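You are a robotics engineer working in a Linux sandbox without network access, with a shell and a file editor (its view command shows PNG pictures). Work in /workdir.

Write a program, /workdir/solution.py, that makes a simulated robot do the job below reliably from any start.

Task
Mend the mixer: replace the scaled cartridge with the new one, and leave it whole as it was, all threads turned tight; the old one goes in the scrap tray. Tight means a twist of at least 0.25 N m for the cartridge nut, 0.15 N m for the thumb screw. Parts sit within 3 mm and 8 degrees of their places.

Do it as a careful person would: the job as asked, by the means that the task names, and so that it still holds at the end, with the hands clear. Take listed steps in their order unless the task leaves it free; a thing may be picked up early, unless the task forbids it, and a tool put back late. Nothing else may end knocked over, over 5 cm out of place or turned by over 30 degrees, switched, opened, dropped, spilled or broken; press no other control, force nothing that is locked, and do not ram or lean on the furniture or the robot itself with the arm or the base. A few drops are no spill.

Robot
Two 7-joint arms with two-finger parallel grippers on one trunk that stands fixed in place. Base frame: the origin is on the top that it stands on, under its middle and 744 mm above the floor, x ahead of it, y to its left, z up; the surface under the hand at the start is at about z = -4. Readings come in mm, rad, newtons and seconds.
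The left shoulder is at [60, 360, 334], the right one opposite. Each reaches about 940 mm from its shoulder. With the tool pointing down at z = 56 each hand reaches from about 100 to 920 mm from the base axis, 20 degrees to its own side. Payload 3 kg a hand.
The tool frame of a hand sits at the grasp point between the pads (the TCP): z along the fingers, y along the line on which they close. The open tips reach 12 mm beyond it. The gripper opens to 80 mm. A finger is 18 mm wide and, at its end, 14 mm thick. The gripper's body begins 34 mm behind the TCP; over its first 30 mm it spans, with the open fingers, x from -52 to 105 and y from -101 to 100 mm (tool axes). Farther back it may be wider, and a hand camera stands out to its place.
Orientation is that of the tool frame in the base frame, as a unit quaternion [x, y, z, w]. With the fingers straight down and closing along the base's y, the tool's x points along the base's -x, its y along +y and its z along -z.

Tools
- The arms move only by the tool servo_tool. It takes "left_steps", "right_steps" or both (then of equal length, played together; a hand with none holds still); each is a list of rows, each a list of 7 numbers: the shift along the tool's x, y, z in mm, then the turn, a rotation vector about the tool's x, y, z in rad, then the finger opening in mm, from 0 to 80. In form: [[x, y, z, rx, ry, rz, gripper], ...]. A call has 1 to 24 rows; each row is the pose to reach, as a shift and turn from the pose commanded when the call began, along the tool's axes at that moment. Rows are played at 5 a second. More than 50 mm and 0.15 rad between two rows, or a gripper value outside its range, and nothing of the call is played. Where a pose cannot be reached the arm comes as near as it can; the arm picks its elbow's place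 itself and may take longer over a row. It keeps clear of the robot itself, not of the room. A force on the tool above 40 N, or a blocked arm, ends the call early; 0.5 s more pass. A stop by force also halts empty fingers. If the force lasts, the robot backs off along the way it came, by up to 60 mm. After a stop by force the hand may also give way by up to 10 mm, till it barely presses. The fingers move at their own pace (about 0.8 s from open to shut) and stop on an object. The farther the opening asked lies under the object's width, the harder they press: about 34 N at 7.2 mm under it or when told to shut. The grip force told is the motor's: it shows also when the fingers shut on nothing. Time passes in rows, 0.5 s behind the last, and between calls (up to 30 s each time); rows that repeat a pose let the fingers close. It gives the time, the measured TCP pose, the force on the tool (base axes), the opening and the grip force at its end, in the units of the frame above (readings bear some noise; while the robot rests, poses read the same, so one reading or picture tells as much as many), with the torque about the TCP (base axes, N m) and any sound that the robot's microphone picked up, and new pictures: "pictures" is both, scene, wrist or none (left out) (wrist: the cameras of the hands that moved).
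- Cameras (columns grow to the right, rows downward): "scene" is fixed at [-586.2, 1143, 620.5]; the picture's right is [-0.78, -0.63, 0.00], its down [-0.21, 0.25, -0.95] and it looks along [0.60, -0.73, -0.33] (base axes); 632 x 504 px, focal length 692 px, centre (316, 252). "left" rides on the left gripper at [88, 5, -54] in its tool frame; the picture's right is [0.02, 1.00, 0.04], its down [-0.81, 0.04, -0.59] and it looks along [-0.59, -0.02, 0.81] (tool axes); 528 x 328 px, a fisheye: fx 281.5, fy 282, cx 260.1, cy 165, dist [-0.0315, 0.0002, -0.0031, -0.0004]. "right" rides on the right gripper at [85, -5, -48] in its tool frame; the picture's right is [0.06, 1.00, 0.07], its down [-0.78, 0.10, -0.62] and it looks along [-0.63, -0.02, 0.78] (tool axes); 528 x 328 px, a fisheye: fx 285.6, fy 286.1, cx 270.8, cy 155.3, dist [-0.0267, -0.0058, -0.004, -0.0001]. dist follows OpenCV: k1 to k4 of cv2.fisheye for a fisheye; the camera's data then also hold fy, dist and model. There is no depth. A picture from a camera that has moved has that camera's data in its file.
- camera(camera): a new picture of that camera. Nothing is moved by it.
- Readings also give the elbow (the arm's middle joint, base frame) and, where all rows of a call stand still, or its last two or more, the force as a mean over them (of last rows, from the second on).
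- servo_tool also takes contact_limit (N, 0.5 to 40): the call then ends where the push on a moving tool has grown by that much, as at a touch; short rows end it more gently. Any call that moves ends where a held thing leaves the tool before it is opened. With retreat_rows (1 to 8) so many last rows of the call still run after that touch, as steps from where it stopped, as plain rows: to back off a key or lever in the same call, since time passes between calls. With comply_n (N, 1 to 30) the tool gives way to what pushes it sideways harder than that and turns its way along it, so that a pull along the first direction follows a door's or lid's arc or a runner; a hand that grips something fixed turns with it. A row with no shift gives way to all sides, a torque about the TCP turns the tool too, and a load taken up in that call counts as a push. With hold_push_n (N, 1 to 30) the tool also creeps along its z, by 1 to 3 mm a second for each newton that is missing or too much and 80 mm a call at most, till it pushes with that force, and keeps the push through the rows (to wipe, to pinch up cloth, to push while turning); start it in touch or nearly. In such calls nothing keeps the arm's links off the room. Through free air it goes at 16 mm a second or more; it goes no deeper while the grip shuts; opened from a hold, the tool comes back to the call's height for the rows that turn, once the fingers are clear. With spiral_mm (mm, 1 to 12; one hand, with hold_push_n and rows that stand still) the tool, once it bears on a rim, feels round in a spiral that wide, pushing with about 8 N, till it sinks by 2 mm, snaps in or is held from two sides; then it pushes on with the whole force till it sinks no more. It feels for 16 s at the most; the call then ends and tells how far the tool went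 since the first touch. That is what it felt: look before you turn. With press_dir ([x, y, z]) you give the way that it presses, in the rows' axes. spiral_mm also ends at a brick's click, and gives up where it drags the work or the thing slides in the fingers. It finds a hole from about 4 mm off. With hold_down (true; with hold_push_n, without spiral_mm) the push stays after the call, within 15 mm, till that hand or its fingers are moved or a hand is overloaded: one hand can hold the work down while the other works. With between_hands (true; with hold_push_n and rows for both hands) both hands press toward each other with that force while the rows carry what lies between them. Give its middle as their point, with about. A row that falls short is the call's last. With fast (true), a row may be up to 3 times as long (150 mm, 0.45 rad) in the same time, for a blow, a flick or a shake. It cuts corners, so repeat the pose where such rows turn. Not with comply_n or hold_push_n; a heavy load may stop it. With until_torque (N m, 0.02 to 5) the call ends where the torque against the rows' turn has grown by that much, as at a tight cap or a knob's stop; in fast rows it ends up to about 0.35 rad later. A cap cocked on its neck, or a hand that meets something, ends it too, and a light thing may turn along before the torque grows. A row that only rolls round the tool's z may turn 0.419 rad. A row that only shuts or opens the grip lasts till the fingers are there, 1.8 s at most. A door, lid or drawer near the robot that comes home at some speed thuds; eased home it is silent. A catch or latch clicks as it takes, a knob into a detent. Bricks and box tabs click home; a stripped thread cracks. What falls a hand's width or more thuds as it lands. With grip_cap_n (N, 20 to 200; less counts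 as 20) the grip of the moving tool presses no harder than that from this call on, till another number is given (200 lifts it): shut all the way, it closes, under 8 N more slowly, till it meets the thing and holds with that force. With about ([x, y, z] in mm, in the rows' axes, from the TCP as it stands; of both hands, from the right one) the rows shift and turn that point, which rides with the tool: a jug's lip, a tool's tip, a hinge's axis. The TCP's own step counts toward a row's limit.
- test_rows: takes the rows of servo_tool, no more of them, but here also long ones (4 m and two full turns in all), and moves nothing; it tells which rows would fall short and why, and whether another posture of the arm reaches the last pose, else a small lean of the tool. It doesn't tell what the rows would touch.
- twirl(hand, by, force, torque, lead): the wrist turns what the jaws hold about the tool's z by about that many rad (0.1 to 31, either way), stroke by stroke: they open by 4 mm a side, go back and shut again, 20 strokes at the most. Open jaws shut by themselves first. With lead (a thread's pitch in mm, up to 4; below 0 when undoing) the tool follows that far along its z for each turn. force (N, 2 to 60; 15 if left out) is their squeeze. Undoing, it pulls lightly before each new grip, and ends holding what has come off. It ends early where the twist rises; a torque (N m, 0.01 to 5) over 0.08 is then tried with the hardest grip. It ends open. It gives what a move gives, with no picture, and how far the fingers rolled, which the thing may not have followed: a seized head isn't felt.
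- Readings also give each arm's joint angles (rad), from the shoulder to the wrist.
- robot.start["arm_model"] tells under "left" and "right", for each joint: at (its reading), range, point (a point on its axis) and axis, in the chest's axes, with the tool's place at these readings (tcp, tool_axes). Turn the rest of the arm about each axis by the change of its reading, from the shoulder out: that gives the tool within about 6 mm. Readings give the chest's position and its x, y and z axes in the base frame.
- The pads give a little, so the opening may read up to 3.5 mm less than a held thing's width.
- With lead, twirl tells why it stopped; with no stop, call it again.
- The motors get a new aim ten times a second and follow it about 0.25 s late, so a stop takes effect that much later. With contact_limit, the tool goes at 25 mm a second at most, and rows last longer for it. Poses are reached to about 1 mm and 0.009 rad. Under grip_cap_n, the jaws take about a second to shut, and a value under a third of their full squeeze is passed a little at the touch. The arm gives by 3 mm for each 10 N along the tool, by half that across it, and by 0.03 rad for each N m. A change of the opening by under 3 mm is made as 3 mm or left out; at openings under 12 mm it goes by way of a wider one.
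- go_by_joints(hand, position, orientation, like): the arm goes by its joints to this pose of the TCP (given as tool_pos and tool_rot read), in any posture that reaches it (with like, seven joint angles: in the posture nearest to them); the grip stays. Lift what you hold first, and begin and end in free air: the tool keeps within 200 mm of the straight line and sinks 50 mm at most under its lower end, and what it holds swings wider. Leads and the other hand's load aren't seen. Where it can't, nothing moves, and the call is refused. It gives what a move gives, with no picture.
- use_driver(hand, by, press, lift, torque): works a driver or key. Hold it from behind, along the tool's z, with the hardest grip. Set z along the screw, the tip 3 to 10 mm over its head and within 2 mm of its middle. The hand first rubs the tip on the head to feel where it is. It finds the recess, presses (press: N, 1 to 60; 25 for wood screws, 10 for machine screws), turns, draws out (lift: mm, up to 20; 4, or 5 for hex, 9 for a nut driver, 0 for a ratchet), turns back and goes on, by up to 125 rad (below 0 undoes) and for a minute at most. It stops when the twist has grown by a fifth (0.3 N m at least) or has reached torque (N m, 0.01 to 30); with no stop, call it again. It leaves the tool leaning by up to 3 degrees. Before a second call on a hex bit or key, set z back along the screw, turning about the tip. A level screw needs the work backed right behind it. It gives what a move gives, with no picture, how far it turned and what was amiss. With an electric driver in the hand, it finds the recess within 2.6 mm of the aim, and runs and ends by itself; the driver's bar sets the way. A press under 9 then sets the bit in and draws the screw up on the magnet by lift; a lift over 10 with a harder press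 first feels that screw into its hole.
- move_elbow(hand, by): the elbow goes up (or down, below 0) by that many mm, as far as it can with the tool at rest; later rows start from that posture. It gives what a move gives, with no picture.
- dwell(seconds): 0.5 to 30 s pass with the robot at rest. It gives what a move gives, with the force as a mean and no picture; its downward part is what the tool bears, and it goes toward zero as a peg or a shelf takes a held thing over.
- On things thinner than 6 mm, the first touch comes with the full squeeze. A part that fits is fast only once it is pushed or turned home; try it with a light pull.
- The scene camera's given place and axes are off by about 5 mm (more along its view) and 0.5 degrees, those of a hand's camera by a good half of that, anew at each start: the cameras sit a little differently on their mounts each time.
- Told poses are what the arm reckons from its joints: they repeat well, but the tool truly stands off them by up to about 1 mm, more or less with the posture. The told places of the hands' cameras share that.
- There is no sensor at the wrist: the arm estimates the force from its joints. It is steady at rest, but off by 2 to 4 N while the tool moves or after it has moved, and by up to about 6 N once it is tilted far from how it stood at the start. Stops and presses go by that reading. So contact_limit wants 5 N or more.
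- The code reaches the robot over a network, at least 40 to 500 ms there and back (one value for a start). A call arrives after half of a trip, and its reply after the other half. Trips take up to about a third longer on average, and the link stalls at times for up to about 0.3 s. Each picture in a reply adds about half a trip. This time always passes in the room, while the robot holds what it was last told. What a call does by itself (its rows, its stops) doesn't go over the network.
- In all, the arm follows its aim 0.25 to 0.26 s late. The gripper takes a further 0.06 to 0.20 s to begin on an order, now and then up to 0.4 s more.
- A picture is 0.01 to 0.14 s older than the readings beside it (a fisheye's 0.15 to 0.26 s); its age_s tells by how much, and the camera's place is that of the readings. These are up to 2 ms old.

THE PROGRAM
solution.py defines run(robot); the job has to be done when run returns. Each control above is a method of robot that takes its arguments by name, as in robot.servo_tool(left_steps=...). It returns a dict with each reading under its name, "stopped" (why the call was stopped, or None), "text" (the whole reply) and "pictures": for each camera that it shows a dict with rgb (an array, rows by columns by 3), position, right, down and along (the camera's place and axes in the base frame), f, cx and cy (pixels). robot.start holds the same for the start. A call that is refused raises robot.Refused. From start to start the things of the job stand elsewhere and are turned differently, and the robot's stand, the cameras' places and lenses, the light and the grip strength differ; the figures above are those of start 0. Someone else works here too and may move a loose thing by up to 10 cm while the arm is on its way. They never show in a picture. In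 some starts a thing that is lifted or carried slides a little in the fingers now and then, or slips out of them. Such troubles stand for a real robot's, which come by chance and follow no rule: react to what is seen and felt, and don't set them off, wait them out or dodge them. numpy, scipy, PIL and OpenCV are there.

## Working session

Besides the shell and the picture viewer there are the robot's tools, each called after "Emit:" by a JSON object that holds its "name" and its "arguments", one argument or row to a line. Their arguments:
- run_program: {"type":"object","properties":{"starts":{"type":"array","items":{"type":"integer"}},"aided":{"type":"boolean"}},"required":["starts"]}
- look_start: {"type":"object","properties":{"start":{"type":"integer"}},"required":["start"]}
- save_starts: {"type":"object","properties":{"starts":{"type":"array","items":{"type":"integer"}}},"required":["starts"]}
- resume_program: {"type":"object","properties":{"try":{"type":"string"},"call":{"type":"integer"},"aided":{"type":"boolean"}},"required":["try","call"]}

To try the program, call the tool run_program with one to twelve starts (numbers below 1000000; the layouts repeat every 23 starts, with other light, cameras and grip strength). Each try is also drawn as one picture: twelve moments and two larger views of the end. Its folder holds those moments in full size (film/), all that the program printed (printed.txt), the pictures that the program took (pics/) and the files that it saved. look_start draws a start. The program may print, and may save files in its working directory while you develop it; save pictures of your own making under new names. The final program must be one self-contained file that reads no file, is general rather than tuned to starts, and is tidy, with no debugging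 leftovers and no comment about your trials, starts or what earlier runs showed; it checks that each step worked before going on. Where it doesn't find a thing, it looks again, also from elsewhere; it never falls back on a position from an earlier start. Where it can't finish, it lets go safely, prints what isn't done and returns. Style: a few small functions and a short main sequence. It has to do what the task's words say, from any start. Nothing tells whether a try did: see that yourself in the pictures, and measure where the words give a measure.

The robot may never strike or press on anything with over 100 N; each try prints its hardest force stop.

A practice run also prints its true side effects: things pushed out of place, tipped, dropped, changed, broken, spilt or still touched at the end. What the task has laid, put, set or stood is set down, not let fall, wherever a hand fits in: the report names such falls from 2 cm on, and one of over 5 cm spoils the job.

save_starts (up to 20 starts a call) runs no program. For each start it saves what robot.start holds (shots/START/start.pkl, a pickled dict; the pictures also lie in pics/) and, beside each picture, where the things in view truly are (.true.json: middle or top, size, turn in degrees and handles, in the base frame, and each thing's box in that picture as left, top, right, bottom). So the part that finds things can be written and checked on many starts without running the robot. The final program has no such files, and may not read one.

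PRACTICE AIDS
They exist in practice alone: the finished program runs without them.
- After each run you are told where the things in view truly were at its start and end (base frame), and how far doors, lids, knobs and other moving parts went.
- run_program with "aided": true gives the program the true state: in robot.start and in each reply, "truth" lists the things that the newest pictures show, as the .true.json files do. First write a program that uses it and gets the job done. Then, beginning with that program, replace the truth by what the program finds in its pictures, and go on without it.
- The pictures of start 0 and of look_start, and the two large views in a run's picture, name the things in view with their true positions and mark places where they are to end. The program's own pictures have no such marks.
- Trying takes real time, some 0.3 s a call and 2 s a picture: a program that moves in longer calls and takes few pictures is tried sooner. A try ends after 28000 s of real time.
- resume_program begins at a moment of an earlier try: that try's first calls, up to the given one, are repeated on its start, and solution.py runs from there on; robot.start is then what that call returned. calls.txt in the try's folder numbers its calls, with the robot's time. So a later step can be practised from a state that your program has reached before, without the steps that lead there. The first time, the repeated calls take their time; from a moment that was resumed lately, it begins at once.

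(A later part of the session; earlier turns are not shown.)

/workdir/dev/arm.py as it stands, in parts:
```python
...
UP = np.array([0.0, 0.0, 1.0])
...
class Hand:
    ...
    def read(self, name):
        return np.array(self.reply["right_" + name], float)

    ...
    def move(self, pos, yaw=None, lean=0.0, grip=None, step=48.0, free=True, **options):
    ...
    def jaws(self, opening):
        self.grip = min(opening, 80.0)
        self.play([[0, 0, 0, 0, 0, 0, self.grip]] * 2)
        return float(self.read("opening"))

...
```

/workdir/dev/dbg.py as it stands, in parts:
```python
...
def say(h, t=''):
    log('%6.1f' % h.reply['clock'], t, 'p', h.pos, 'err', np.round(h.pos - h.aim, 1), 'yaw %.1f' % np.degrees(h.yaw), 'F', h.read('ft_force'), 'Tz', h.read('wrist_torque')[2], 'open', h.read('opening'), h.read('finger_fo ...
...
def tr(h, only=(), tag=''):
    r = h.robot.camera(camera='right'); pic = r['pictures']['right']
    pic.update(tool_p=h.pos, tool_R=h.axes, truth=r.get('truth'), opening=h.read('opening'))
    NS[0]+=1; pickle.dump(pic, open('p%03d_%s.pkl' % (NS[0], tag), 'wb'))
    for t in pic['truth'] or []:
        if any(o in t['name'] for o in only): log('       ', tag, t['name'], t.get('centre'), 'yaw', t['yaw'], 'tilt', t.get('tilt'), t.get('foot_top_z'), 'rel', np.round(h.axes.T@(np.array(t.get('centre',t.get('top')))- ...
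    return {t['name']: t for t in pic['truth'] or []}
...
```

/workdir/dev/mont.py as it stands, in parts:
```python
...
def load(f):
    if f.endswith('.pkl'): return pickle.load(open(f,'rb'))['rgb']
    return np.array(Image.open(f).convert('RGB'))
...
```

```bash
cd /workdir && for s in 51 97 68 64 91 65; do echo == $s; awk '/top thumb screw/{f=1} f' runs/016_start$s/log.txt | grep -v ' grip p' | sed -e 's/err \[[^]]*\]//' -e 's/\[.stopped.*//' | grep -v 'more p' | cut -c1-130 | head -24; awk '/top thumb screw/{f=1} f' runs/016_start$s/log.txt | grep 'more p' | sed -e 's/.*Tz \([-0-9.]*\).*/\1/' | tr '\n' ' '; echo; done
```

```text
== 51
        top thumb screw [142.0, 164.0, 163.0] yaw -83.0 tilt 0 [149.0, 176.0] rel [ 0.2 -0.2 34.9]
 410.6 turned 0.65 p [141.5 162.8 177.1]  yaw 2.7 F [ -1.8 -10.4   5.6] Tz -0.21 open 21.4 33.7 []
        scr thumb screw [142.0, 164.0, 162.0] yaw 47.0 tilt 0 [148.0, 176.0] rel [-0.6  1.3 15.1]
   stop: stopped in row 9 (right hand): the torque grew by the amount asked; the commanded pose is now the me
 420.7 turned 0.88 p [143.  162.6 176.6]  yaw 156.3 F [ 1.  -0.1 -0.4] Tz -0.1 open 21.4 34.1 
        scr thumb screw [142.0, 164.0, 162.0] yaw -35.0 tilt 0 [148.0, 175.0] rel [-1.5 -0.9 14.6]
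        scr thumb screw [142.0, 164.0, 162.0] yaw -70.0 tilt 0 [148.0, 175.0] rel [-2.  -0.4 14.5]
 433.6  p [143.4 162.9 176.5]  yaw 122.0 F [-0.3  0.5  0.1] Tz -0.03 open 33.5 0.0 []
        end new cartridge [142.0, 164.0, 109.0] yaw 88.0 tilt 0 [64.0, 153.0] rel [-7.000e-01 -1.000e-01  1.236e+02]
        end mixer handle [107.0, 165.0, 148.0] yaw -92.0 tilt 3 [134.0, 161.0] rel [-19.8  29.   84.5]
        end tap shroud [142.0, 163.0, 126.0] yaw -89.0 tilt 0 [113.0, 138.0] rel [  0.2   0.4 106.6]
        end thumb screw [142.0, 164.0, 162.0] yaw -70.0 tilt 0 [148.0, 175.0] rel [-0.5 -0.2 70.6]
        end scaled cartridge [135.0, -66.0, 46.0] yaw -91.0 tilt 0 [1.0, 91.0] rel [190.8 127.3 187. ]
        end screw rest [130.0, 507.0, 7.0] yaw -58.0 tilt 0 [-3.0, 18.0] rel [-298.7 -170.7  224.9]
-0.09 -0.12 -0.05 -0.13 -0.07 0.03 0.0 0.01 0.01 -0.02 
== 97
        top thumb screw [142.0, 164.0, 163.0] yaw -90.0 tilt 0 [149.0, 176.0] rel [-0.2 -0.1 34.9]
 368.4 turned 0.65 p [142.7 163.7 176.8]  yaw 2.7 F [ 1.2 -0.2  3.9] Tz -0.01 open 21.6 40.5 []
        scr thumb screw [142.0, 164.0, 162.0] yaw 36.0 tilt 0 [148.0, 176.0] rel [ 0.8  0.3 14.8]
   stop: stopped in row 6 (right hand): the torque grew by the amount asked; the commanded pose is now the me
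 378.1 turned 0.80 p [142.2 163.8 176.8]  yaw 184.7 F [0.3 0.8 1.5] Tz 0.14 open 21.4 40.4 
        scr thumb screw [142.0, 164.0, 162.0] yaw -15.0 tilt 0 [148.0, 175.0] rel [-0.2 -0.2 14.8]
        scr thumb screw [142.0, 164.0, 162.0] yaw -49.0 tilt 0 [148.0, 175.0] rel [-0.3  0.1 14.7]
 391.0  p [142.3 163.9 176.7]  yaw 150.3 F [-0.4 -0.4  0. ] Tz -0.12 open 33.4 0.0 []
        end new cartridge [142.0, 164.0, 109.0] yaw 89.0 tilt 0 [64.0, 154.0] rel [ -0.8  -0.6 123.5]
        end mixer handle [107.0, 165.0, 148.0] yaw -91.0 tilt 3 [134.0, 161.0] rel [-31.7  15.9  84.5]
        end tap shroud [142.0, 164.0, 126.0] yaw -91.0 tilt 0 [113.0, 138.0] rel [ -0.8  -0.6 106.5]
        end thumb screw [142.0, 164.0, 162.0] yaw -49.0 tilt 0 [148.0, 175.0] rel [-0.8 -0.6 70.5]
        end scaled cartridge [136.0, -66.0, 46.0] yaw -91.0 tilt 0 [1.0, 91.0] rel [108.3 202.  186.5]
        end screw rest [130.0, 507.0, 7.0] yaw -58.0 tilt 0 [-3.0, 18.0] rel [-181.7 -292.3  225.5]
0.01 0.0 0.02 0.0 -0.05 0.01 0.05 -0.07 -0.02 -0.11 
== 68
        top thumb screw [177.0, 204.0, 158.0] yaw -130.0 tilt 0 [145.0, 171.0] rel [ 0.6 -1.7 34.6]
   stop: stopped in row 4 (right hand): the torque grew by the amount asked; the commanded pose is now the me
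 387.3 turned 0.07 p [176.6 204.  172.8]  yaw 213.8 F [0.8 0.6 0.4] Tz -0.1 open 20.5 34.4 
        scr thumb screw [177.0, 204.0, 158.0] yaw -155.0 tilt 0 [145.0, 171.0] rel [ 0.3  0.2 14.8]
        scr thumb screw [177.0, 204.0, 158.0] yaw 171.0 tilt 0 [145.0, 171.0] rel [ 0.5  0.3 14.8]
 401.1  p [176.5 204.2 172.7]  yaw 179.4 F [1.2 0.1 0.9] Tz -0.13 open 32.6 0.1 []
        end new cartridge [177.0, 205.0, 108.0] yaw -98.0 tilt 0 [65.0, 152.0] rel [-1.000e-01 -1.200e+00  1.197e+02]
        end mixer handle [143.0, 209.0, 146.0] yaw -98.0 tilt 4 [132.0, 159.0] rel [-34.2  -4.9  81.7]
        end tap shroud [177.0, 204.0, 123.0] yaw -98.0 tilt 0 [111.0, 135.0] rel [-1.000e-01 -2.000e-01  1.047e+02]
        end thumb screw [177.0, 204.0, 158.0] yaw 171.0 tilt 0 [145.0, 171.0] rel [-0.1 -0.2 69.7]
        end scaled cartridge [166.0, -33.0, 46.0] yaw -98.0 tilt 0 [3.0, 89.0] rel [ -8.7 236.9 181.7]
        end screw rest [177.0, 508.0, 9.0] yaw -58.0 tilt 0 [-1.0, 19.0] rel [  -3.1 -304.2  218.7]
-0.09 -0.01 -0.06 0.0 -0.09 -0.09 0.02 0.04 -0.08 -0.11 
== 64
        top thumb screw [168.0, 141.0, 144.0] yaw -93.0 tilt 0 [131.0, 156.0] rel [ 0.5 -0.2 34.1]
 406.1 turned 0.65 p [168.9 141.6 157.7]  yaw 2.7 F [0.5 2.6 2.7] Tz 0.08 open 20.1 34.5 []
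        scr thumb screw [168.0, 141.0, 143.0] yaw 31.0 tilt 0 [131.0, 156.0] rel [ 0.9 -0.6 14.7]
 418.2 turned 1.31 p [168.6 141.6 156.9]  yaw 2.7 F [1.6 3.3 2.7] Tz 0.05 open 20.1 35.5 []
        scr thumb screw [168.0, 141.0, 143.0] yaw 156.0 tilt 0 [130.0, 155.0] rel [ 0.6 -0.6 13.9]
 432.5 turned 1.96 p [168.  141.4 156.7]  yaw 2.7 F [-1.4 -1.2  1.7] Tz 0.04 open 19.7 34.8 []
        scr thumb screw [168.0, 141.0, 142.0] yaw -78.0 tilt 0 [130.0, 155.0] rel [ 0.  -0.4 14.7]
 444.5 turned 2.61 p [168.  141.4 155.8]  yaw 2.7 F [-1.7 -1.8  2.6] Tz 0.07 open 19.7 35.2 []
        scr thumb screw [168.0, 141.0, 142.0] yaw 47.0 tilt 0 [129.0, 154.0] rel [ 0.  -0.4 13.8]
 458.4 turned 3.27 p [168.5 141.5 155.4]  yaw 2.7 F [0.6 1.9 3.7] Tz -0.06 open 19.7 35.1 []
        scr thumb screw [168.0, 141.0, 141.0] yaw 171.0 tilt 0 [129.0, 154.0] rel [ 0.5 -0.5 14.4]
 470.7 turned 3.92 p [168.4 141.5 154.7]  yaw 2.7 F [0.9 2.5 2.4] Tz -0.07 open 19.7 35.2 []
        scr thumb screw [168.0, 141.0, 141.0] yaw -65.0 tilt 0 [128.0, 153.0] rel [ 0.5 -0.5 13.7]
   stop: stopped in row 21 (right hand): the torque grew by the amount asked; the commanded pose is now the m
 485.8 turned 4.55 p [168.6 141.7 154.7]  yaw 11.1 F [-0.3  1.8  0.8] Tz 0.08 open 20.1 34.7 
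        scr thumb screw [168.0, 141.0, 140.0] yaw 68.0 tilt 0 [128.0, 153.0] rel [ 0.8 -0.6 14.7]
        scr thumb screw [168.0, 141.0, 140.0] yaw 48.0 tilt 0 [128.0, 153.0] rel [ 0.7  0.1 14.6]
 503.9  p [168.1 141.7 154.6]  yaw 85.9 F [0.3 1.  0.2] Tz 0.13 open 31.6 0.0 []
        end new cartridge [168.0, 142.0, 94.0] yaw 81.0 tilt 0 [52.0, 135.0] rel [ -1.3  -0.9 118.6]
        end mixer handle [135.0, 146.0, 131.0] yaw -98.0 tilt 0 [122.0, 141.0] rel [-3.1 32.4 81.7]
        end tap shroud [168.0, 141.0, 110.0] yaw -100.0 tilt 0 [98.0, 121.0] rel [ -0.3  -0.9 102.6]
        end thumb screw [168.0, 141.0, 140.0] yaw 48.0 tilt 0 [128.0, 153.0] rel [-0.4 -0.9 72.6]
        end scaled cartridge [162.0, -71.0, 36.0] yaw -100.0 tilt 0 [-6.0, 77.0] rel [211.7  -9.4 176.3]
        end screw rest [246.0, 452.0, 0.0] yaw -149.0 tilt 0 [-10.0, 10.0] rel [-315.7  -57.8  212.9]
0.07 0.19 0.24 0.15 0.28 0.14 0.26 0.28 0.27 0.36 
== 91
        top thumb screw [177.0, 204.0, 158.0] yaw -130.0 tilt 0 [145.0, 171.0] rel [ 0.2 -0.1 34. ]
 579.5 turned 0.65 p [178.1 204.6 172.5]  yaw 2.7 F [3.7 5.2 4.3] Tz 0.18 open 20.5 36.2 ['hardest press of base, trunk or arm so 
        scr thumb screw [177.0, 204.0, 158.0] yaw -6.0 tilt 0 [144.0, 171.0] rel [ 1.2 -0.6 14.5]
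 594.8 turned 1.31 p [178.3 204.4 171.7]  yaw 2.7 F [4.  5.5 2. ] Tz 0.12 open 20.9 35.3 ['hardest press of base, trunk or arm so 
        scr thumb screw [177.0, 204.0, 157.0] yaw 118.0 tilt 0 [144.0, 170.0] rel [ 1.4 -0.3 14.7]
 613.2 turned 1.96 p [178.1 204.7 171.2]  yaw 2.7 F [3.7 5.7 1.7] Tz 0.07 open 20.9 36.0 ['hardest press of base, trunk or arm so 
        scr thumb screw [177.0, 204.0, 157.0] yaw -117.0 tilt 0 [143.0, 170.0] rel [ 1.1 -0.7 14.2]
 628.9 turned 2.61 p [177.6 204.8 170.6]  yaw 2.7 F [2.5 6.2 2.9] Tz 0.06 open 20.5 36.0 ['hardest press of base, trunk or arm so 
        scr thumb screw [177.0, 204.0, 156.0] yaw 9.0 tilt 0 [143.0, 169.0] rel [ 0.7 -0.8 14.6]
 646.0 turned 3.27 p [178.4 204.5 170.2]  yaw 2.7 F [5.6 4.5 3.6] Tz 0.14 open 20.5 36.0 ['hardest press of base, trunk or arm so 
        scr thumb screw [177.0, 204.0, 156.0] yaw 135.0 tilt 0 [142.0, 169.0] rel [ 1.5 -0.5 14.2]
   stop: stopped in row 8 (right hand): the torque grew by the amount asked; the commanded pose is now the me
 660.0 turned 3.48 p [176.5 204.8 170.1]  yaw 160.7 F [0.8 2.3 0.6] Tz 0.14 open 20.5 35.8 ['hardest press of base, trunk or arm s
        scr thumb screw [177.0, 204.0, 155.0] yaw 58.0 tilt 0 [142.0, 168.0] rel [ 0.7  0.6 15.1]
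        scr thumb screw [177.0, 204.0, 155.0] yaw 23.0 tilt 0 [142.0, 168.0] rel [ 1.2  0.7 15. ]
 680.7  p [176.8 205.3 170. ]  yaw 126.3 F [0.7 1.6 0.7] Tz 0.0 open 32.6 0.2 ['hardest press of base, trunk or arm so far: 32 N']
        end new cartridge [177.0, 205.0, 107.0] yaw -98.0 tilt 0 [63.0, 150.0] rel [ -1.1  -0.8 120.7]
        end mixer handle [143.0, 208.0, 146.0] yaw -96.0 tilt 0 [136.0, 156.0] rel [-23.5  24.9  81.7]
        end tap shroud [177.0, 205.0, 123.0] yaw -99.0 tilt 0 [111.0, 135.0] rel [ -1.   -0.8 104.7]
        end thumb screw [177.0, 204.0, 155.0] yaw 23.0 tilt 0 [142.0, 168.0] rel [-0.2 -0.1 72.7]
        end scaled cartridge [165.0, -36.0, 46.0] yaw -98.0 tilt 0 [3.0, 89.0] rel [186.1 151.3 182.1]
        end screw rest [177.0, 508.0, 9.0] yaw -58.0 tilt 0 [-1.0, 19.0] rel [-245.5 -180.1  218.2]
0.2 0.17 0.18 0.08 0.0 0.05 -0.03 0.13 0.07 0.12 
== 65
        top thumb screw [172.0, 121.0, 144.0] yaw -104.0 tilt 0 [132.0, 156.0] rel [ 0.3  0.1 34.2]
 419.2 turned 0.65 p [173.3 121.2 159.1]  yaw 2.7 F [ 1.4 -2.   8.6] Tz 0.05 open 19.1 42.2 []
        scr thumb screw [172.0, 121.0, 144.0] yaw 20.0 tilt 0 [131.0, 156.0] rel [ 1.4 -0.1 15.1]
 433.7 turned 1.31 p [173.3 121.3 158.4]  yaw 2.7 F [ 1.4 -1.5  2.8] Tz 0.02 open 19.1 41.9 []
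        scr thumb screw [172.0, 121.0, 143.0] yaw 144.0 tilt 0 [131.0, 155.0] rel [ 1.4 -0.3 15.4]
 445.6 turned 1.96 p [173.4 121.3 157.8]  yaw 2.7 F [ 3.  -1.5  2.8] Tz 0.0 open 19.3 41.8 []
        scr thumb screw [172.0, 121.0, 143.0] yaw -92.0 tilt 0 [130.0, 155.0] rel [ 1.4 -0.3 14.8]
 457.8 turned 2.61 p [173.4 121.1 157.4]  yaw 2.7 F [ 3.3 -0.9  2.6] Tz -0.06 open 19.4 42.0 []
        scr thumb screw [172.0, 121.0, 142.0] yaw 33.0 tilt 0 [130.0, 154.0] rel [ 1.4 -0.1 15.4]
 470.4 turned 3.27 p [173.3 121.3 156.9]  yaw 2.7 F [ 4.3 -3.7  5.9] Tz 0.05 open 19.1 41.8 []
        scr thumb screw [172.0, 121.0, 142.0] yaw 158.0 tilt 0 [129.0, 154.0] rel [ 1.4 -0.3 14.9]
   stop: stopped in row 20 (right hand): the torque grew by the amount asked; the commanded pose is now the m
 482.8 turned 3.83 p [172.8 120.9 156.3]  yaw 33.9 F [-0.4 -0.4  1.2] Tz -0.07 open 19.1 41.6 
        scr thumb screw [172.0, 121.0, 141.0] yaw -41.0 tilt 0 [129.0, 154.0] rel [ 0.6  0.5 15.3]
        scr thumb screw [172.0, 121.0, 141.0] yaw -55.0 tilt 0 [129.0, 154.0] rel [ 0.4  0.9 15.1]
 501.0  p [172.9 121.4 156.1]  yaw 85.9 F [-0.2 -1.1  1.2] Tz 0.03 open 31.0 0.0 []
        end new cartridge [172.0, 121.0, 96.0] yaw -104.0 tilt 0 [55.0, 137.0] rel [  0.5   0.8 117.8]
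        end mixer handle [141.0, 128.0, 133.0] yaw -102.0 tilt 0 [123.0, 142.0] rel [-4.3 32.2 80.8]
        end tap shroud [172.0, 121.0, 112.0] yaw -105.0 tilt 0 [100.0, 123.0] rel [  0.5   0.8 101.8]
        end thumb screw [172.0, 121.0, 141.0] yaw -55.0 tilt 0 [129.0, 154.0] rel [ 0.5  0.8 72.8]
        end scaled cartridge [148.0, -118.0, 40.0] yaw -104.0 tilt 0 [-1.0, 80.0] rel [240.6   7.5 173.8]
        end screw rest [237.0, 449.0, 5.0] yaw -126.0 tilt 0 [-5.0, 14.0] rel [-331.4  -40.4  208.8]
0.14 0.26 0.16 0.28 0.17 0.24 0.28 0.22 0.1 -0.06 
```

```bash
cd /workdir && ls runs/016_start74; cat runs/016_start74/*.txt | grep -v '^$' | grep -v servo_tool | tail -5 | cut -c1-300; head -c 1500 runs/016_start74/calls.txt
```

```text
calls.txt
film
film.png
log.txt
p001_v0.pkl
p002_v2.pkl
p003_.pkl
p004_.pkl
p005_.pkl
p006_grip.pkl
p007_low.pkl
p008_parked.pkl
p009_top.pkl
p010_grip.pkl
p011_low.pkl
p012_parked.pkl
p013_top.pkl
p014_grip.pkl
p015_low.pkl
p016_parked.pkl
p017_top.pkl
p018_.pkl
p019_low.pkl
p020_parked.pkl
p021_top.pkl
p022_grip.pkl
p023_low.pkl
p024_parked.pkl
p025_new.pkl
p026_grip.pkl
p027_above.pkl
p028_fitted.pkl
p029_top.pkl
p030_fetch.pkl
p031_above.pkl
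p032_fitted.pkl
p033_scr.pkl
p034_scr.pkl
p035_scr.pkl
p036_scr.pkl
p037_scr.pkl
p038_top.pkl
p039_fetch.pkl
p040_above.pkl
p041_fitted.pkl
p042_top.pkl
p043_fetch.pkl
p044_above.pkl
p045_fitted.pkl
p046_top.pkl
p047_fetch.pkl
p048_above.pkl
p049_fitted.pkl
p050_top.pkl
p051_scr.pkl
p052_scr.pkl
p053_scr.pkl
p054_scr.pkl
p055_scr.pkl
p056_scr.pkl
p057_scr.pkl
p058_scr.pkl
p059_end.pkl
pics
printed.txt
solution.py
        end mixer handle [107.0, 164.0, 149.0] yaw -90.0 tilt 1 [137.0, 160.0] rel [-12.9  32.8  84. ]
        end tap shroud [143.0, 164.0, 126.0] yaw -91.0 tilt 0 [113.0, 138.0] rel [  0.5  -0.7 107. ]
        end thumb screw [142.0, 164.0, 159.0] yaw -176.0 tilt 0 [145.0, 173.0] rel [-0.1  0.2 74. ]
        end scaled cartridge [135.0, -66.0, 46.0] yaw -91.0 tilt 0 [1.0, 91.0] rel [211.8  91.5 185.7]
        end screw rest [130.0, 507.0, 7.0] yaw -58.0 tilt 0 [-3.0, 18.0] rel [-322.5 -114.8  227.9]
1 1.9 s go_by_joints
2 4.3 s go_by_joints
3 6.6 s go_by_joints
4 9.3 s go_by_joints
5 10.5 s servo_tool
6 12.3 s servo_tool
7 12.6 s camera
8 17.2 s servo_tool
9 17.5 s camera
10 19.5 s servo_tool
11 20.7 s servo_tool
12 22.1 s servo_tool
13 22.4 s test_rows
14 22.7 s test_rows
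15 24.7 s servo_tool
16 25.7 s servo_tool
17 27.4 s servo_tool
18 30.4 s servo_tool
19 32.2 s servo_tool
20 35.2 s servo_tool
21 36.2 s servo_tool
22 37.6 s servo_tool
23 40.6 s servo_tool
24 42.0 s servo_tool
25 45.0 s servo_tool
26 46.1 s servo_tool
27 47.5 s servo_tool
28 50.5 s servo_tool
29 51.9 s servo_tool
30 54.9 s servo_tool
31 55.9 s servo_tool
32 57.5 s servo_tool
33 60.4 s servo_tool
34 61.9 s servo_tool
35 64.9 s servo_tool
36 65.9 s servo_tool
37 67.5 s servo_tool
38 70.5 s servo_tool
39 71.5 s servo_tool
40 71.8 s camera
41 73.0 s servo_tool
42 74.8 s servo_tool
43 77.8 s servo_tool
44 78.8 s servo_tool
45 80.3 s servo_tool
46 83.3 s servo_tool
47 84.3 s servo_tool
48 84.6 s camera
49 85.8 s servo_tool
50 87.1 s servo_tool
51 90.1 s servo_tool
52 91.1 s servo_tool
53 92.7 s servo_tool
54 95.7 s servo_tool
55 96.8 s servo_tool
56 97.1 s camera
57 98.2 s servo_tool
58 100.0 s servo_tool
59 101.4 s servo_tool
60 102.4 s servo_tool
61 104.1 s servo_tool
62 104.4 s camera
63 106.3 s servo_tool
64 107.5 s servo_tool
65 110.5 s servo_tool
66 112.8 s servo_tool
67 113.1 s camera
68 115.3 s servo_tool
69 116.9 s servo_tool
70 118.0 s servo_tool
71 118.3 s camera
72 120.1 s servo_tool
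73 122.9 s s
```

```bash
cd /workdir && grep -h -o "^ *[0-9.]* [a-z]* \(want\)\?\|heard[^']*" runs/016_start74/log.txt | grep -B1 heard; grep -c heard runs/01*/log.txt; grep -h heard runs/0*/log.txt runs/0*/printed.txt | cut -c1-260 | head -20; cat runs/016_start74/printed.txt | grep -v '^$' | head
```

```text
 127.8 shroud 
heard: pop
runs/015_start10/log.txt:1
runs/015_start28/log.txt:1
runs/016_start51/log.txt:0
runs/016_start61/log.txt:0
runs/016_start64/log.txt:0
runs/016_start65/log.txt:1
runs/016_start68/log.txt:0
runs/016_start74/log.txt:1
runs/016_start91/log.txt:0
runs/016_start97/log.txt:0
 112.0 shroud p [191.4  -2.3 125.9] err [ 0.2 -0.1  0.2] yaw 106.2 F [-1.7  0.1 -1. ] Tz 0.09 open 48.6 29.3 ['heard: pop', 'stops so far: 2, the hardest at 137 N']
 226.0 TROUBLE the part slipped out p [219.4 177.4 232.1] err [0. 0. 0.] yaw 152.6 F [ 1.3 -0.3 -1.5] Tz 0.08 open 0.0 27.5 ['head pan, tilt: [0.173, 1.159]', 'heard: thud', 'stopped in row 8 (right hand): the held thing left the tool; the commanded pose is no
  91.9 shroud p [171.4 120.1 113.1] err [-0.4 -0.7 -0.6] yaw 93.2 F [ 0.5 -0.3  0.7] Tz 0.06 open 43.9 41.7 ['heard: pop']
 127.8 shroud p [142.1 164.3 127.2] err [0.1 0.3 0.2] yaw 106.2 F [ 0.7 -2.8  1.4] Tz -0.03 open 48.5 37.6 ['heard: pop']
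```

```bash
cd /workdir && for s in 64 65 91; do echo == $s; grep -E "fit want|fitted|grip (tap|lim|mixer|scaled)|top (tap|lim|cart|new)" runs/016_start$s/log.txt | sed -e 's/\["stopped.*//' | cut -c1-150; done; nproc; free -g
```

```text
== 64
        grip mixer handle [136.0, 147.0, 130.0] yaw -100.0 tilt 4 [116.0, 143.0] rel [-32.5  -0.2   4.5]
        grip tap shroud [168.0, 141.0, 108.0] yaw -100.0 tilt 0 [97.0, 120.0] rel [0.1 0.  3.4]
        grip limiter ring [168.0, 141.0, 112.0] yaw -100.0 tilt 0 [107.0, 116.0] rel [-0.1 -0.5  8.4]
        grip scaled cartridge [168.0, 141.0, 94.0] yaw -100.0 tilt 0 [52.0, 135.0] rel [-0.3  0.1 35.1]
 240.2 fit want 128.9 p [168.2 141.8 128.7] err [0.1 0.6 4.1] yaw 170.0 F [-0.8 -1.9 16.2] Tz 0.01 open 13.6 34.9 []
        fitted new cartridge [168.0, 142.0, 94.0] yaw 80.0 tilt 0 [52.0, 135.0] rel [-0.2 -0.1 34.7]
        top new cartridge [168.0, 142.0, 94.0] yaw 80.0 tilt 0 [52.0, 135.0] rel [-0.4 -1.4 64.2]
 262.1 fit want 116.3 p [167.9 140.9 116.2] err [0. 0. 0.] yaw 97.3 F [-0.6  1.1  1.2] Tz 0.07 open 35.7 35.1 
        fitted cartridge nut [168.0, 141.0, 103.0] yaw -142.0 tilt 0 [94.0, 112.0] rel [-0.1 -0.2 13.2]
        top cartridge nut [168.0, 141.0, 100.0] yaw 169.0 tilt 0 [90.0, 109.0] rel [ 0.1 -0.1 58.9]
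 345.2 fit want 120.4 p [168.  141.3 121.3] err [0. 0. 0.] yaw 97.2 F [0.1 0.2 1.9] Tz 0.02 open 30.9 34.9 
        fitted limiter ring [168.0, 142.0, 113.0] yaw -100.0 tilt 0 [109.0, 118.0] rel [-0.7 -0.1  8.3]
        top limiter ring [168.0, 142.0, 113.0] yaw -100.0 tilt 0 [109.0, 118.0] rel [-1.5  0.2 46.9]
 367.5 fit want 111.5 p [167.8 141.7 112.8] err [0. 0. 0.] yaw 97.1 F [-0.5 -0.2  3.9] Tz 0.0 open 45.2 35.3 
        fitted tap shroud [168.0, 141.0, 110.0] yaw -100.0 tilt 0 [98.0, 121.0] rel [ 0.7 -0.1  2.8]
        top tap shroud [168.0, 141.0, 110.0] yaw -100.0 tilt 0 [98.0, 121.0] rel [-0.9 -0.8 49.6]
 388.1 fit want 134.3 p [168.  141.6 135.8] err [0. 0. 0.] yaw 170.2 F [-0.7 -0.1 -0.1] Tz 0.06 open 39.8 35.1 
        fitted mixer handle [136.0, 147.0, 132.0] yaw -100.0 tilt 0 [122.0, 141.0] rel [-32.5   0.1   3.8]
== 65
        grip mixer handle [141.0, 128.0, 131.0] yaw -105.0 tilt 4 [118.0, 144.0] rel [-31.6   0.2   5.6]
        grip tap shroud [171.0, 121.0, 110.0] yaw -104.0 tilt 0 [99.0, 122.0] rel [-0.9  0.4  3.1]
        grip limiter ring [172.0, 121.0, 113.0] yaw -104.0 tilt 0 [109.0, 118.0] rel [-0.6  0.1  9.5]
        grip scaled cartridge [172.0, 121.0, 96.0] yaw -104.0 tilt 0 [55.0, 137.0] rel [ 0.9  0.7 35.1]
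 234.1 fit want 130.8 p [173.4 122.5 130.8] err [0.6 0.6 4.2] yaw 76.0 F [-0.7 -2.8 16.6] Tz -0.01 open 8.5 42.1 []
        fitted new cartridge [173.0, 122.0, 96.0] yaw -104.0 tilt 1 [55.0, 137.0] rel [ 0.6  0.3 34.8]
        top new cartridge [173.0, 122.0, 96.0] yaw -104.0 tilt 1 [55.0, 137.0] rel [-1.  -1.4 63.7]
 257.4 fit want 118.5 p [173.2 120.6 119.4] err [0. 0. 0.] yaw 93.2 F [ 0.2 -0.6  1.1] Tz 0.08 open 34.9 41.8 
        fitted cartridge nut [172.0, 121.0, 104.0] yaw -153.0 tilt 0 [96.0, 113.0] rel [-0.5  1.2 15.4]
        top cartridge nut [172.0, 121.0, 100.0] yaw -145.0 tilt 0 [91.0, 109.0] rel [-0.2  0.2 61.8]
 359.3 fit want 122.5 p [172.8 121.4 123.3] err [0. 0. 0.] yaw 93.1 F [ 0.7 -1.   2.9] Tz -0.03 open 29.9 42.0 
        fitted limiter ring [172.0, 122.0, 114.0] yaw -104.0 tilt 0 [109.0, 118.0] rel [-0.6  0.8  9.3]
        top limiter ring [172.0, 122.0, 114.0] yaw -104.0 tilt 0 [109.0, 118.0] rel [-1.3 -0.3 47.9]
 381.2 fit want 113.9 p [172.8 122.3 116.1] err [0. 0. 0.] yaw 93.3 F [1.1 0.  1.3] Tz 0.03 open 43.6 41.9 
        fitted tap shroud [172.0, 121.0, 112.0] yaw -105.0 tilt 0 [100.0, 123.0] rel [1.2 0.9 4.1]
        top tap shroud [172.0, 121.0, 112.0] yaw -105.0 tilt 0 [100.0, 123.0] rel [-1.  -0.4 48.8]
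 401.9 fit want 136.1 p [171.9 122.2 149.7] err [0. 0. 0.] yaw 166.0 F [-1.   0.3  2.7] Tz -0.01 open 38.5 41.3 
        fitted mixer handle [141.0, 130.0, 145.0] yaw -105.0 tilt 0 [135.0, 154.0] rel [-31.9  -0.1   4.8]
== 91
        grip mixer handle [143.0, 209.0, 144.0] yaw -98.0 tilt 4 [131.0, 158.0] rel [-34.3  -0.2   4. ]
        grip tap shroud [177.0, 204.0, 122.0] yaw -98.0 tilt 0 [110.0, 134.0] rel [0.6 0.6 2.6]
        grip limiter ring [177.0, 204.0, 126.0] yaw -99.0 tilt 0 [121.0, 130.0] rel [-0.1  1.   8.2]
        grip scaled cartridge [177.0, 204.0, 107.0] yaw -98.0 tilt 0 [63.0, 150.0] rel [ 0.2  0.6 35.4]
 321.3 fit want 142.5 p [178.6 205.2 143.3] err [-0.2  1.1  4.7] yaw 172.0 F [ 1.6  0.  17.5] Tz -0.02 open 14.0 35.4 []
        fitted new cartridge [177.0, 205.0, 107.0] yaw -98.0 tilt 0 [63.0, 150.0] rel [-1.6  0.5 36.3]
        top new cartridge [177.0, 205.0, 107.0] yaw -98.0 tilt 0 [63.0, 150.0] rel [-0.5 -1.2 65. ]
 352.4 fit want 129.5 p [177.5 205.1 129.2] err [0. 0. 0.] yaw 100.2 F [1.5 1.5 2.7] Tz 0.28 open 37.3 35.5 ['hardest press of base, trunk or arm so f
        fitted cartridge nut [177.0, 204.0, 116.0] yaw -138.0 tilt 0 [107.0, 126.0] rel [ 1.   0.7 13.2]
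        top cartridge nut [177.0, 204.0, 111.0] yaw 155.0 tilt 0 [102.0, 121.0] rel [ 0.4 -0.4 63.6]
 494.1 fit want 133.7 p [177.2 205.  134.5] err [0. 0. 0.] yaw 99.2 F [1.1 2.4 1.8] Tz 0.12 open 32.0 36.4 ['hardest press of base, trunk or arm so fa
        fitted limiter ring [177.0, 205.0, 126.0] yaw -98.0 tilt 0 [121.0, 130.0] rel [-0.   0.2  8.5]
        top limiter ring [177.0, 204.0, 126.0] yaw -98.0 tilt 0 [121.0, 130.0] rel [-1.1 -0.1 48.1]
 525.6 fit want 124.5 p [177.5 204.4 125.9] err [0. 0. 0.] yaw 99.3 F [0.9 1.2 4. ] Tz 0.09 open 47.2 36.2 ['hardest press of base, trunk or arm so fa
        fitted tap shroud [177.0, 205.0, 123.0] yaw -98.0 tilt 0 [111.0, 135.0] rel [-0.7  0.4  2.9]
        top tap shroud [177.0, 205.0, 123.0] yaw -98.0 tilt 0 [111.0, 135.0] rel [-1.5 -0.9 51.6]
 557.6 fit want 148.1 p [177.1 204.9 148.7] err [0. 0. 0.] yaw 172.0 F [0.7 1.5 0.9] Tz 0.06 open 41.8 35.6 ['hardest press of base, trunk or arm so f
        fitted mixer handle [144.0, 210.0, 146.0] yaw -99.0 tilt 0 [136.0, 156.0] rel [-33.5  -0.4   2.7]
2
               total        used        free      shared  buff/cache   available
Mem:               3           0           3           0           0           3
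Swap:              0           0           0
```

```bash
cd /workdir && awk '$2>415 && $2<475' runs/016_start74/calls.txt | tr '\n' ';'; python3 - <<'E'
import pickle
for n in ['p001_v0','p002_v2','p009_top','p013_top','p017_top','p021_top']:
    p=pickle.load(open('runs/016_start74/%s.pkl'%n,'rb'))
    print(n)
    for t in p['truth']: print('  ',t)
E
```

```text
257 417.9 s servo_tool;258 418.2 s camera;259 420.2 s servo_tool;260 421.3 s servo_tool;261 421.6 s camera;262 422.7 s servo_tool;263 425.5 s servo_tool;264 427.1 s servo_tool;265 427.4 s camera;266 429.1 s servo_tool;267 430.2 s servo_tool;268 432.3 s servo_tool;269 434.2 s servo_tool;270 437.0 s servo_tool;271 438.1 s servo_tool;272 438.5 s camera;273 439.6 s servo_tool;274 444.3 s servo_tool;275 444.6 s camera;276 446.1 s servo_tool;277 447.3 s servo_tool;278 447.6 s camera;279 448.9 s servo_tool;280 451.9 s servo_tool;281 453.5 s servo_tool;282 453.8 s camera;283 455.4 s servo_tool;284 456.4 s servo_tool;285 458.5 s servo_tool;286 460.6 s servo_tool;287 463.5 s servo_tool;288 465.2 s servo_tool;289 466.6 s servo_tool;290 466.9 s camera;291 468.0 s servo_tool;292 470.8 s servo_tool;293 471.1 s camera;294 472.8 s servo_tool;295 473.8 s servo_tool;296 474.1 s camera;p001_v0
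   {'name': 'new cartridge', 'centre': [361.0, 203.0, 42.0], 'size': [37.0, 37.0, 90.0], 'yaw': 14.0, 'tilt': 0, 'foot_top_z': [-3.0, 87.0]}
   {'name': 'mixer handle', 'centre': [107.0, 164.0, 149.0], 'size': [44.0, 113.0, 21.0], 'yaw': -91.0, 'tilt': 1, 'foot_top_z': [137.0, 160.0]}
   {'name': 'tap shroud', 'centre': [142.0, 164.0, 124.0], 'size': [49.0, 49.0, 25.0], 'yaw': -91.0, 'tilt': 0, 'foot_top_z': [112.0, 137.0]}
   {'name': 'thumb screw', 'centre': [142.0, 164.0, 159.0], 'size': [23.0, 23.0, 27.0], 'yaw': 67.0, 'tilt': 0, 'foot_top_z': [145.0, 173.0]}
   {'name': 'scrap', 'top': [136.0, -66.0, 1.0], 'size': [129.0, 100.0], 'yaw': -86.0}
p002_v2
   {'name': 'new cartridge', 'centre': [361.0, 203.0, 42.0], 'size': [37.0, 37.0, 90.0], 'yaw': 14.0, 'tilt': 0, 'foot_top_z': [-3.0, 87.0]}
   {'name': 'mixer handle', 'centre': [107.0, 164.0, 149.0], 'size': [44.0, 113.0, 21.0], 'yaw': -91.0, 'tilt': 1, 'foot_top_z': [137.0, 160.0]}
   {'name': 'tap shroud', 'centre': [142.0, 164.0, 124.0], 'size': [49.0, 49.0, 25.0], 'yaw': -91.0, 'tilt': 0, 'foot_top_z': [112.0, 137.0]}
   {'name': 'thumb screw', 'centre': [142.0, 164.0, 159.0], 'size': [23.0, 23.0, 27.0], 'yaw': 67.0, 'tilt': 0, 'foot_top_z': [145.0, 173.0]}
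   {'name': 'scrap', 'top': [136.0, -66.0, 1.0], 'size': [129.0, 100.0], 'yaw': -86.0}
   {'name': 'scrap tray', 'centre': [136.0, -66.0, 12.0], 'size': [136.0, 106.0, 30.0], 'yaw': -86.0, 'tilt': 0, 'foot_top_z': [-3.0, 27.0]}
p009_top
   {'name': 'new cartridge', 'centre': [361.0, 203.0, 42.0], 'size': [37.0, 37.0, 90.0], 'yaw': 14.0, 'tilt': 0, 'foot_top_z': [-3.0, 87.0]}
   {'name': 'mixer handle', 'centre': [376.0, -17.0, 7.0], 'size': [44.0, 113.0, 21.0], 'yaw': -90.0, 'tilt': 0, 'foot_top_z': [-3.0, 18.0]}
   {'name': 'tap shroud', 'centre': [142.0, 164.0, 124.0], 'size': [49.0, 49.0, 25.0], 'yaw': -91.0, 'tilt': 0, 'foot_top_z': [112.0, 137.0]}
   {'name': 'thumb screw', 'centre': [411.0, -17.0, 17.0], 'size': [23.0, 23.0, 27.0], 'yaw': -84.0, 'tilt': 0, 'foot_top_z': [3.0, 30.0]}
   {'name': 'scaled cartridge', 'centre': [142.0, 164.0, 109.0], 'size': [37.0, 37.0, 90.0], 'yaw': -91.0, 'tilt': 0, 'foot_top_z': [64.0, 153.0]}
   {'name': 'scrap', 'top': [136.0, -66.0, 1.0], 'size': [129.0, 100.0], 'yaw': -86.0}
   {'name': 'scrap tray', 'centre': [136.0, -66.0, 12.0], 'size': [136.0, 106.0, 30.0], 'yaw': -86.0, 'tilt': 0, 'foot_top_z': [-3.0, 27.0]}
   {'name': 'screw rest', 'centre': [130.0, 507.0, 7.0], 'size': [52.0, 52.0, 21.0], 'yaw': -58.0, 'tilt': 0, 'foot_top_z': [-3.0, 18.0]}
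   {'name': 'leaflet', 'centre': [387.0, 529.0, 128.0], 'size': [416.0, 191.0, 263.0], 'yaw': -93.0, 'tilt': 0, 'foot_top_z': [-3.0, 260.0]}
p013_top
   {'name': 'new cartridge', 'centre': [361.0, 203.0, 42.0], 'size': [37.0, 37.0, 90.0], 'yaw': 14.0, 'tilt': 0, 'foot_top_z': [-3.0, 87.0]}
   {'name': 'limiter ring', 'centre': [142.0, 164.0, 128.0], 'size': [34.0, 34.0, 9.0], 'yaw': -91.0, 'tilt': 0, 'foot_top_z': [123.0, 133.0]}
   {'name': 'mixer handle', 'centre': [376.0, -17.0, 7.0], 'size': [44.0, 113.0, 21.0], 'yaw': -90.0, 'tilt': 0, 'foot_top_z': [-3.0, 18.0]}
   {'name': 'cartridge nut', 'centre': [142.0, 164.0, 113.0], 'size': [40.0, 40.0, 20.0], 'yaw': -91.0, 'tilt': 0, 'foot_top_z': [103.0, 123.0]}
   {'name': 'tap shroud', 'centre': [419.0, -116.0, 9.0], 'size': [49.0, 49.0, 25.0], 'yaw': -91.0, 'tilt': 0, 'foot_top_z': [-3.0, 22.0]}
   {'name': 'thumb screw', 'centre': [411.0, -17.0, 17.0], 'size': [23.0, 23.0, 27.0], 'yaw': -84.0, 'tilt': 0, 'foot_top_z': [3.0, 30.0]}
   {'name': 'scaled cartridge', 'centre': [142.0, 164.0, 109.0], 'size': [37.0, 37.0, 90.0], 'yaw': -91.0, 'tilt': 0, 'foot_top_z': [64.0, 153.0]}
   {'name': 'scrap', 'top': [136.0, -66.0, 1.0], 'size': [129.0, 100.0], 'yaw': -86.0}
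   {'name': 'scrap tray', 'centre': [136.0, -66.0, 12.0], 'size': [136.0, 106.0, 30.0], 'yaw': -86.0, 'tilt': 0, 'foot_top_z': [-3.0, 27.0]}
   {'name': 'screw rest', 'centre': [130.0, 507.0, 7.0], 'size': [52.0, 52.0, 21.0], 'yaw': -58.0, 'tilt': 0, 'foot_top_z': [-3.0, 18.0]}
   {'name': 'leaflet', 'centre': [387.0, 529.0, 128.0], 'size': [416.0, 191.0, 263.0], 'yaw': -93.0, 'tilt': 0, 'foot_top_z': [-3.0, 260.0]}
p017_top
   {'name': 'new cartridge', 'centre': [361.0, 203.0, 42.0], 'size': [37.0, 37.0, 90.0], 'yaw': 14.0, 'tilt': 0, 'foot_top_z': [-3.0, 87.0]}
   {'name': 'mixer handle', 'centre': [376.0, -17.0, 7.0], 'size': [44.0, 113.0, 21.0], 'yaw': -90.0, 'tilt': 0, 'foot_top_z': [-3.0, 18.0]}
   {'name': 'cartridge nut', 'centre': [142.0, 164.0, 113.0], 'size': [40.0, 40.0, 20.0], 'yaw': -91.0, 'tilt': 0, 'foot_top_z': [103.0, 123.0]}
   {'name': 'tap shroud', 'centre': [419.0, -116.0, 9.0], 'size': [49.0, 49.0, 25.0], 'yaw': -91.0, 'tilt': 0, 'foot_top_z': [-3.0, 22.0]}
   {'name': 'thumb screw', 'centre': [411.0, -17.0, 17.0], 'size': [23.0, 23.0, 27.0], 'yaw': -84.0, 'tilt': 0, 'foot_top_z': [3.0, 30.0]}
   {'name': 'scaled cartridge', 'centre': [142.0, 164.0, 109.0], 'size': [37.0, 37.0, 90.0], 'yaw': -91.0, 'tilt': 0, 'foot_top_z': [64.0, 153.0]}
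   {'name': 'scrap', 'top': [136.0, -66.0, 1.0], 'size': [129.0, 100.0], 'yaw': -86.0}
   {'name': 'scrap tray', 'centre': [136.0, -66.0, 12.0], 'size': [136.0, 106.0, 30.0], 'yaw': -86.0, 'tilt': 0, 'foot_top_z': [-3.0, 27.0]}
   {'name': 'screw rest', 'centre': [130.0, 507.0, 7.0], 'size': [52.0, 52.0, 21.0], 'yaw': -58.0, 'tilt': 0, 'foot_top_z': [-3.0, 18.0]}
   {'name': 'leaflet', 'centre': [387.0, 529.0, 128.0], 'size': [416.0, 191.0, 263.0], 'yaw': -93.0, 'tilt': 0, 'foot_top_z': [-3.0, 260.0]}
p021_top
   {'name': 'new cartridge', 'centre': [361.0, 203.0, 42.0], 'size': [37.0, 37.0, 90.0], 'yaw': 14.0, 'tilt': 0, 'foot_top_z': [-3.0, 87.0]}
   {'name': 'mixer handle', 'centre': [376.0, -17.0, 7.0], 'size': [44.0, 113.0, 21.0], 'yaw': -90.0, 'tilt': 0, 'foot_top_z': [-3.0, 18.0]}
   {'name': 'tap shroud', 'centre': [419.0, -116.0, 9.0], 'size': [49.0, 49.0, 25.0], 'yaw': -91.0, 'tilt': 0, 'foot_top_z': [-3.0, 22.0]}
   {'name': 'thumb screw', 'centre': [411.0, -17.0, 17.0], 'size': [23.0, 23.0, 27.0], 'yaw': -84.0, 'tilt': 0, 'foot_top_z': [3.0, 30.0]}
   {'name': 'scaled cartridge', 'centre': [142.0, 163.0, 109.0], 'size': [37.0, 37.0, 90.0], 'yaw': -91.0, 'tilt': 1, 'foot_top_z': [64.0, 154.0]}
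   {'name': 'scrap', 'top': [136.0, -66.0, 1.0], 'size': [129.0, 100.0], 'yaw': -86.0}
   {'name': 'scrap tray', 'centre': [136.0, -66.0, 12.0], 'size': [136.0, 106.0, 30.0], 'yaw': -86.0, 'tilt': 0, 'foot_top_z': [-3.0, 27.0]}
   {'name': 'screw rest', 'centre': [130.0, 507.0, 7.0], 'size': [52.0, 52.0, 21.0], 'yaw': -58.0, 'tilt': 0, 'foot_top_z': [-3.0, 18.0]}
   {'name': 'leaflet', 'centre': [387.0, 529.0, 128.0], 'size': [416.0, 191.0, 263.0], 'yaw': -93.0, 'tilt': 0, 'foot_top_z': [-3.0, 260.0]}
```

```bash
cd /workdir && cat > dev/e7.py <<'E'
def run(robot):
    h = Hand(robot)
    say(h,'start'); tr(h, ['shroud'])
    p = h.pos
    for k in range(1, 7):
        h.move(p - 2*k*UP, step=1, free=False); say(h, 'push %d' % (2*k)); tr(h, ['shroud'])
    h.move(p, step=1, free=False); say(h, 'back'); tr(h, ['shroud'])
    for k in range(1, 5):
        h.move(p + 1.5*k*UP, step=1, free=False); say(h, 'pull %d' % (k)); tr(h, ['shroud'])
    h.move(p - 3*UP, step=1, free=False); say(h, 'down'); tr(h, ['shroud'])
    h.jaws(70); say(h); tr(h, ['shroud'])
    h.move(p + 40*UP); h.jaws(24); tr(h, ['shroud'])
    h.move(p + 10*UP, step=2, contact_limit=30); say(h, 'tips'); tr(h, ['shroud'])
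    h.move(p + 40*UP); tr(h, ['shroud', 'ring', 'nut'])
    print(open('log.txt').read())
E
cat dev/arm.py dev/dbg.py dev/e7.py > solution.py
```

```text
(no output)
```

Emit:
{"name": "resume_program", "arguments": {
  "try": "016_start74",
  "call": 275,
  "aided": true
}}

```text
start 74: the program ran to its end; ended at 481 s after 34 calls; force stops 0; side effects: none; picture: runs/017_start74/film.png
truly, at the start (base frame, mm): new cartridge middle [361.0, 203.0, 42.0], turned 14.0 degrees; mixer handle middle [107.0, 164.0, 149.0], turned -91.0 degrees; tap shroud middle [142.0, 164.0, 124.0], turned -91.0 degrees; thumb screw middle [142.0, 164.0, 159.0], turned 67.0 degrees; scrap top [136.0, -66.0, 1.0], turned -86.0 degrees; leaflet middle [387.0, 529.0, 128.0], turned -93.0 degrees; screw rest middle [130.0, 507.0, 7.0], turned -58.0 degrees
truly, at the end (base frame, mm): new cartridge middle [142.0, 164.0, 109.0], turned 89.0 degrees; mixer handle middle [376.0, -17.0, 7.0], turned -90.0 degrees; tap shroud middle [142.0, 164.0, 124.0], turned -94.0 degrees; thumb screw middle [411.0, -17.0, 17.0], turned -84.0 degrees; scaled cartridge middle [135.0, -66.0, 46.0], turned -91.0 degrees; scrap top [136.0, -66.0, 1.0], turned -86.0 degrees; scrap tray middle [136.0, -66.0, 12.0], turned -86.0 degrees; screw rest middle [130.0, 507.0, 7.0], turned -58.0 degrees; leaflet middle [387.0, 529.0, 128.0], turned -93.0 degrees
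106.0 F [ -4.8 -16.1  27.9] Tz -0.06 open 48.8 38.6 ['heard: snap']
         tap shroud [142.0, 164.0, 124.0] yaw -91.0 tilt 0 [112.0, 137.0] rel [-0.2  0.5  2.7]
 454.7 push 12 p [142.6 163.9 126.7] err [-0.1 -0.5 10.7] yaw 106.0 F [ -3.3 -12.6  29.2] Tz -0.08 open 48.8 37.4 []
         tap shroud [142.0, 164.0, 124.0] yaw -91.0 tilt 0 [112.0, 137.0] rel [-0.2  0.5  2.7]
 458.4 back p [142.6 163.9 126.7] err [-0.1 -0.5 -1.3] yaw 106.0 F [-1.8 -3.3 -2. ] Tz -0.12 open 48.8 38.0 []
         tap shroud [142.0, 164.0, 124.0] yaw -91.0 tilt 0 [112.0, 137.0] rel [-0.2  0.5  2.7]
 460.1 pull 1 p [142.6 163.9 126.7] err [-0.1 -0.5 -2.8] yaw 106.0 F [-2.4 -1.4 -8.6] Tz -0.15 open 48.8 38.2 []
         tap shroud [142.0, 164.0, 124.0] yaw -91.0 tilt 0 [112.0, 137.0] rel [-0.3  0.5  2.7]
 461.7 pull 2 p [142.6 163.9 126.7] err [-0.1 -0.5 -4.3] yaw 106.0 F [ -2.4  -0.6 -11.7] Tz -0.15 open 48.8 38.0 []
         tap shroud [142.0, 164.0, 124.0] yaw -91.0 tilt 0 [112.0, 137.0] rel [-0.3  0.5  2.7]
 463.4 pull 3 p [142.6 163.9 126.7] err [-0.1 -0.5 -5.8] yaw 106.0 F [ -2.2   1.9 -17.4] Tz -0.16 open 48.8 37.9 []
         tap shroud [142.0, 164.0, 124.0] yaw -91.0 tilt 0 [112.0, 137.0] rel [-0.3  0.5  2.7]
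 465.1 pull 4 p [143.2 164.5 133.9] err [ 0.5  0.1 -0.1] yaw 106.0 F [-2.9 -2.7 -4.6] Tz -0.03 open 48.8 37.9 ['heard: pop']
         tap shroud [143.0, 164.0, 132.0] yaw -91.0 tilt 0 [119.0, 144.0] rel [0.4 0.3 1.9]
 468.2 down p [142.9 164.4 127.9] err [0.2 0.  2.9] yaw 106.0 F [-4.6 -5.2  5.6] Tz 0.05 open 48.8 37.6 []
         tap shroud [143.0, 164.0, 125.0] yaw -91.0 tilt 0 [113.0, 138.0] rel [0.4 0.  2.9]
 470.8  p [143.  164.4 129. ] err [0.3 0.  4. ] yaw 106.0 F [-1.3 -1.1  0.1] Tz -0.01 open 69.7 0.0 []
         tap shroud [142.0, 163.0, 126.0] yaw -94.0 tilt 0 [113.0, 138.0] rel [1.1 1.3 3. ]
         tap shroud [142.0, 163.0, 126.0] yaw -94.0 tilt 0 [113.0, 138.0] rel [ 0.   1.8 41.7]
   stop: stopped in row 15 (right hand): the force on the tool changed by as much as was asked; the commanded
 478.5 tips p [142.8 164.5 149.1] err [0. 0. 0.] yaw 105.8 F [-0.6 -0.5  2.2] Tz 0.03 open 24.2 0.0 ['heard: snap', "stopped in row 15 (right hand): the force on the tool changed by as much as was asked; the commanded pose now lies on the row's line, as far along as the tool got"]
         tap shroud [142.0, 164.0, 124.0] yaw -94.0 tilt 0 [112.0, 137.0] rel [ 0.3  0.9 25.1]
         tap shroud [142.0, 164.0, 124.0] yaw -94.0 tilt 0 [112.0, 137.0] rel [-0.7  1.  44. ]
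```

```bash
cd /workdir && cat dev/mont.py && python3 dev/mont.py 3 1 runs/013_start{24,26,27,28,29,30,34,35,39,41,44,45}/v2.pkl; ls runs/013_start24
```

```text
import sys,pickle,numpy as np,cv2,glob
from PIL import Image
def load(f):
    if f.endswith('.pkl'): return pickle.load(open(f,'rb'))['rgb']
    return np.array(Image.open(f).convert('RGB'))
def mont(ims,cols,out,scale=1,labels=None):
    ims=[cv2.resize(i,None,fx=scale,fy=scale,interpolation=cv2.INTER_CUBIC) for i in ims]
    if labels:
        for i,l in zip(ims,labels): cv2.putText(i,str(l),(3,14),0,0.45,(255,255,0),1)
    h=max(i.shape[0] for i in ims); w=max(i.shape[1] for i in ims)
    ims=[np.pad(i,((0,h-i.shape[0]),(0,w-i.shape[1]),(0,0))) for i in ims]
    while len(ims)%cols: ims.append(ims[0]*0)
    Image.fromarray(np.vstack([np.hstack(ims[i:i+cols]) for i in range(0,len(ims),cols)])).save(out)
if __name__=='__main__':
    cols=int(sys.argv[1]); sc=float(sys.argv[2]); fs=sys.argv[3:]
    crop=None
    if fs[0].startswith('c='): crop=list(map(int,fs[0][2:].split(','))); fs=fs[1:]
    ims=[load(f) for f in fs]
    if crop: ims=[np.ascontiguousarray(i[crop[1]:crop[3],crop[0]:crop[2]]) for i in ims]
    ims=[(255*(i/255.)**0.75).astype(np.uint8) for i in ims]
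    mont(ims,cols,'/workdir/dev/m.png',sc,[f.split('/')[-1] for f in fs])
T.pkl
c0.pkl
c1.pkl
calls.txt
film
film.png
m0.pkl
m1.pkl
m2.pkl
m3.pkl
m4.pkl
pics
printed.txt
solution.py
v0.pkl
v1.pkl
v2.pkl
```

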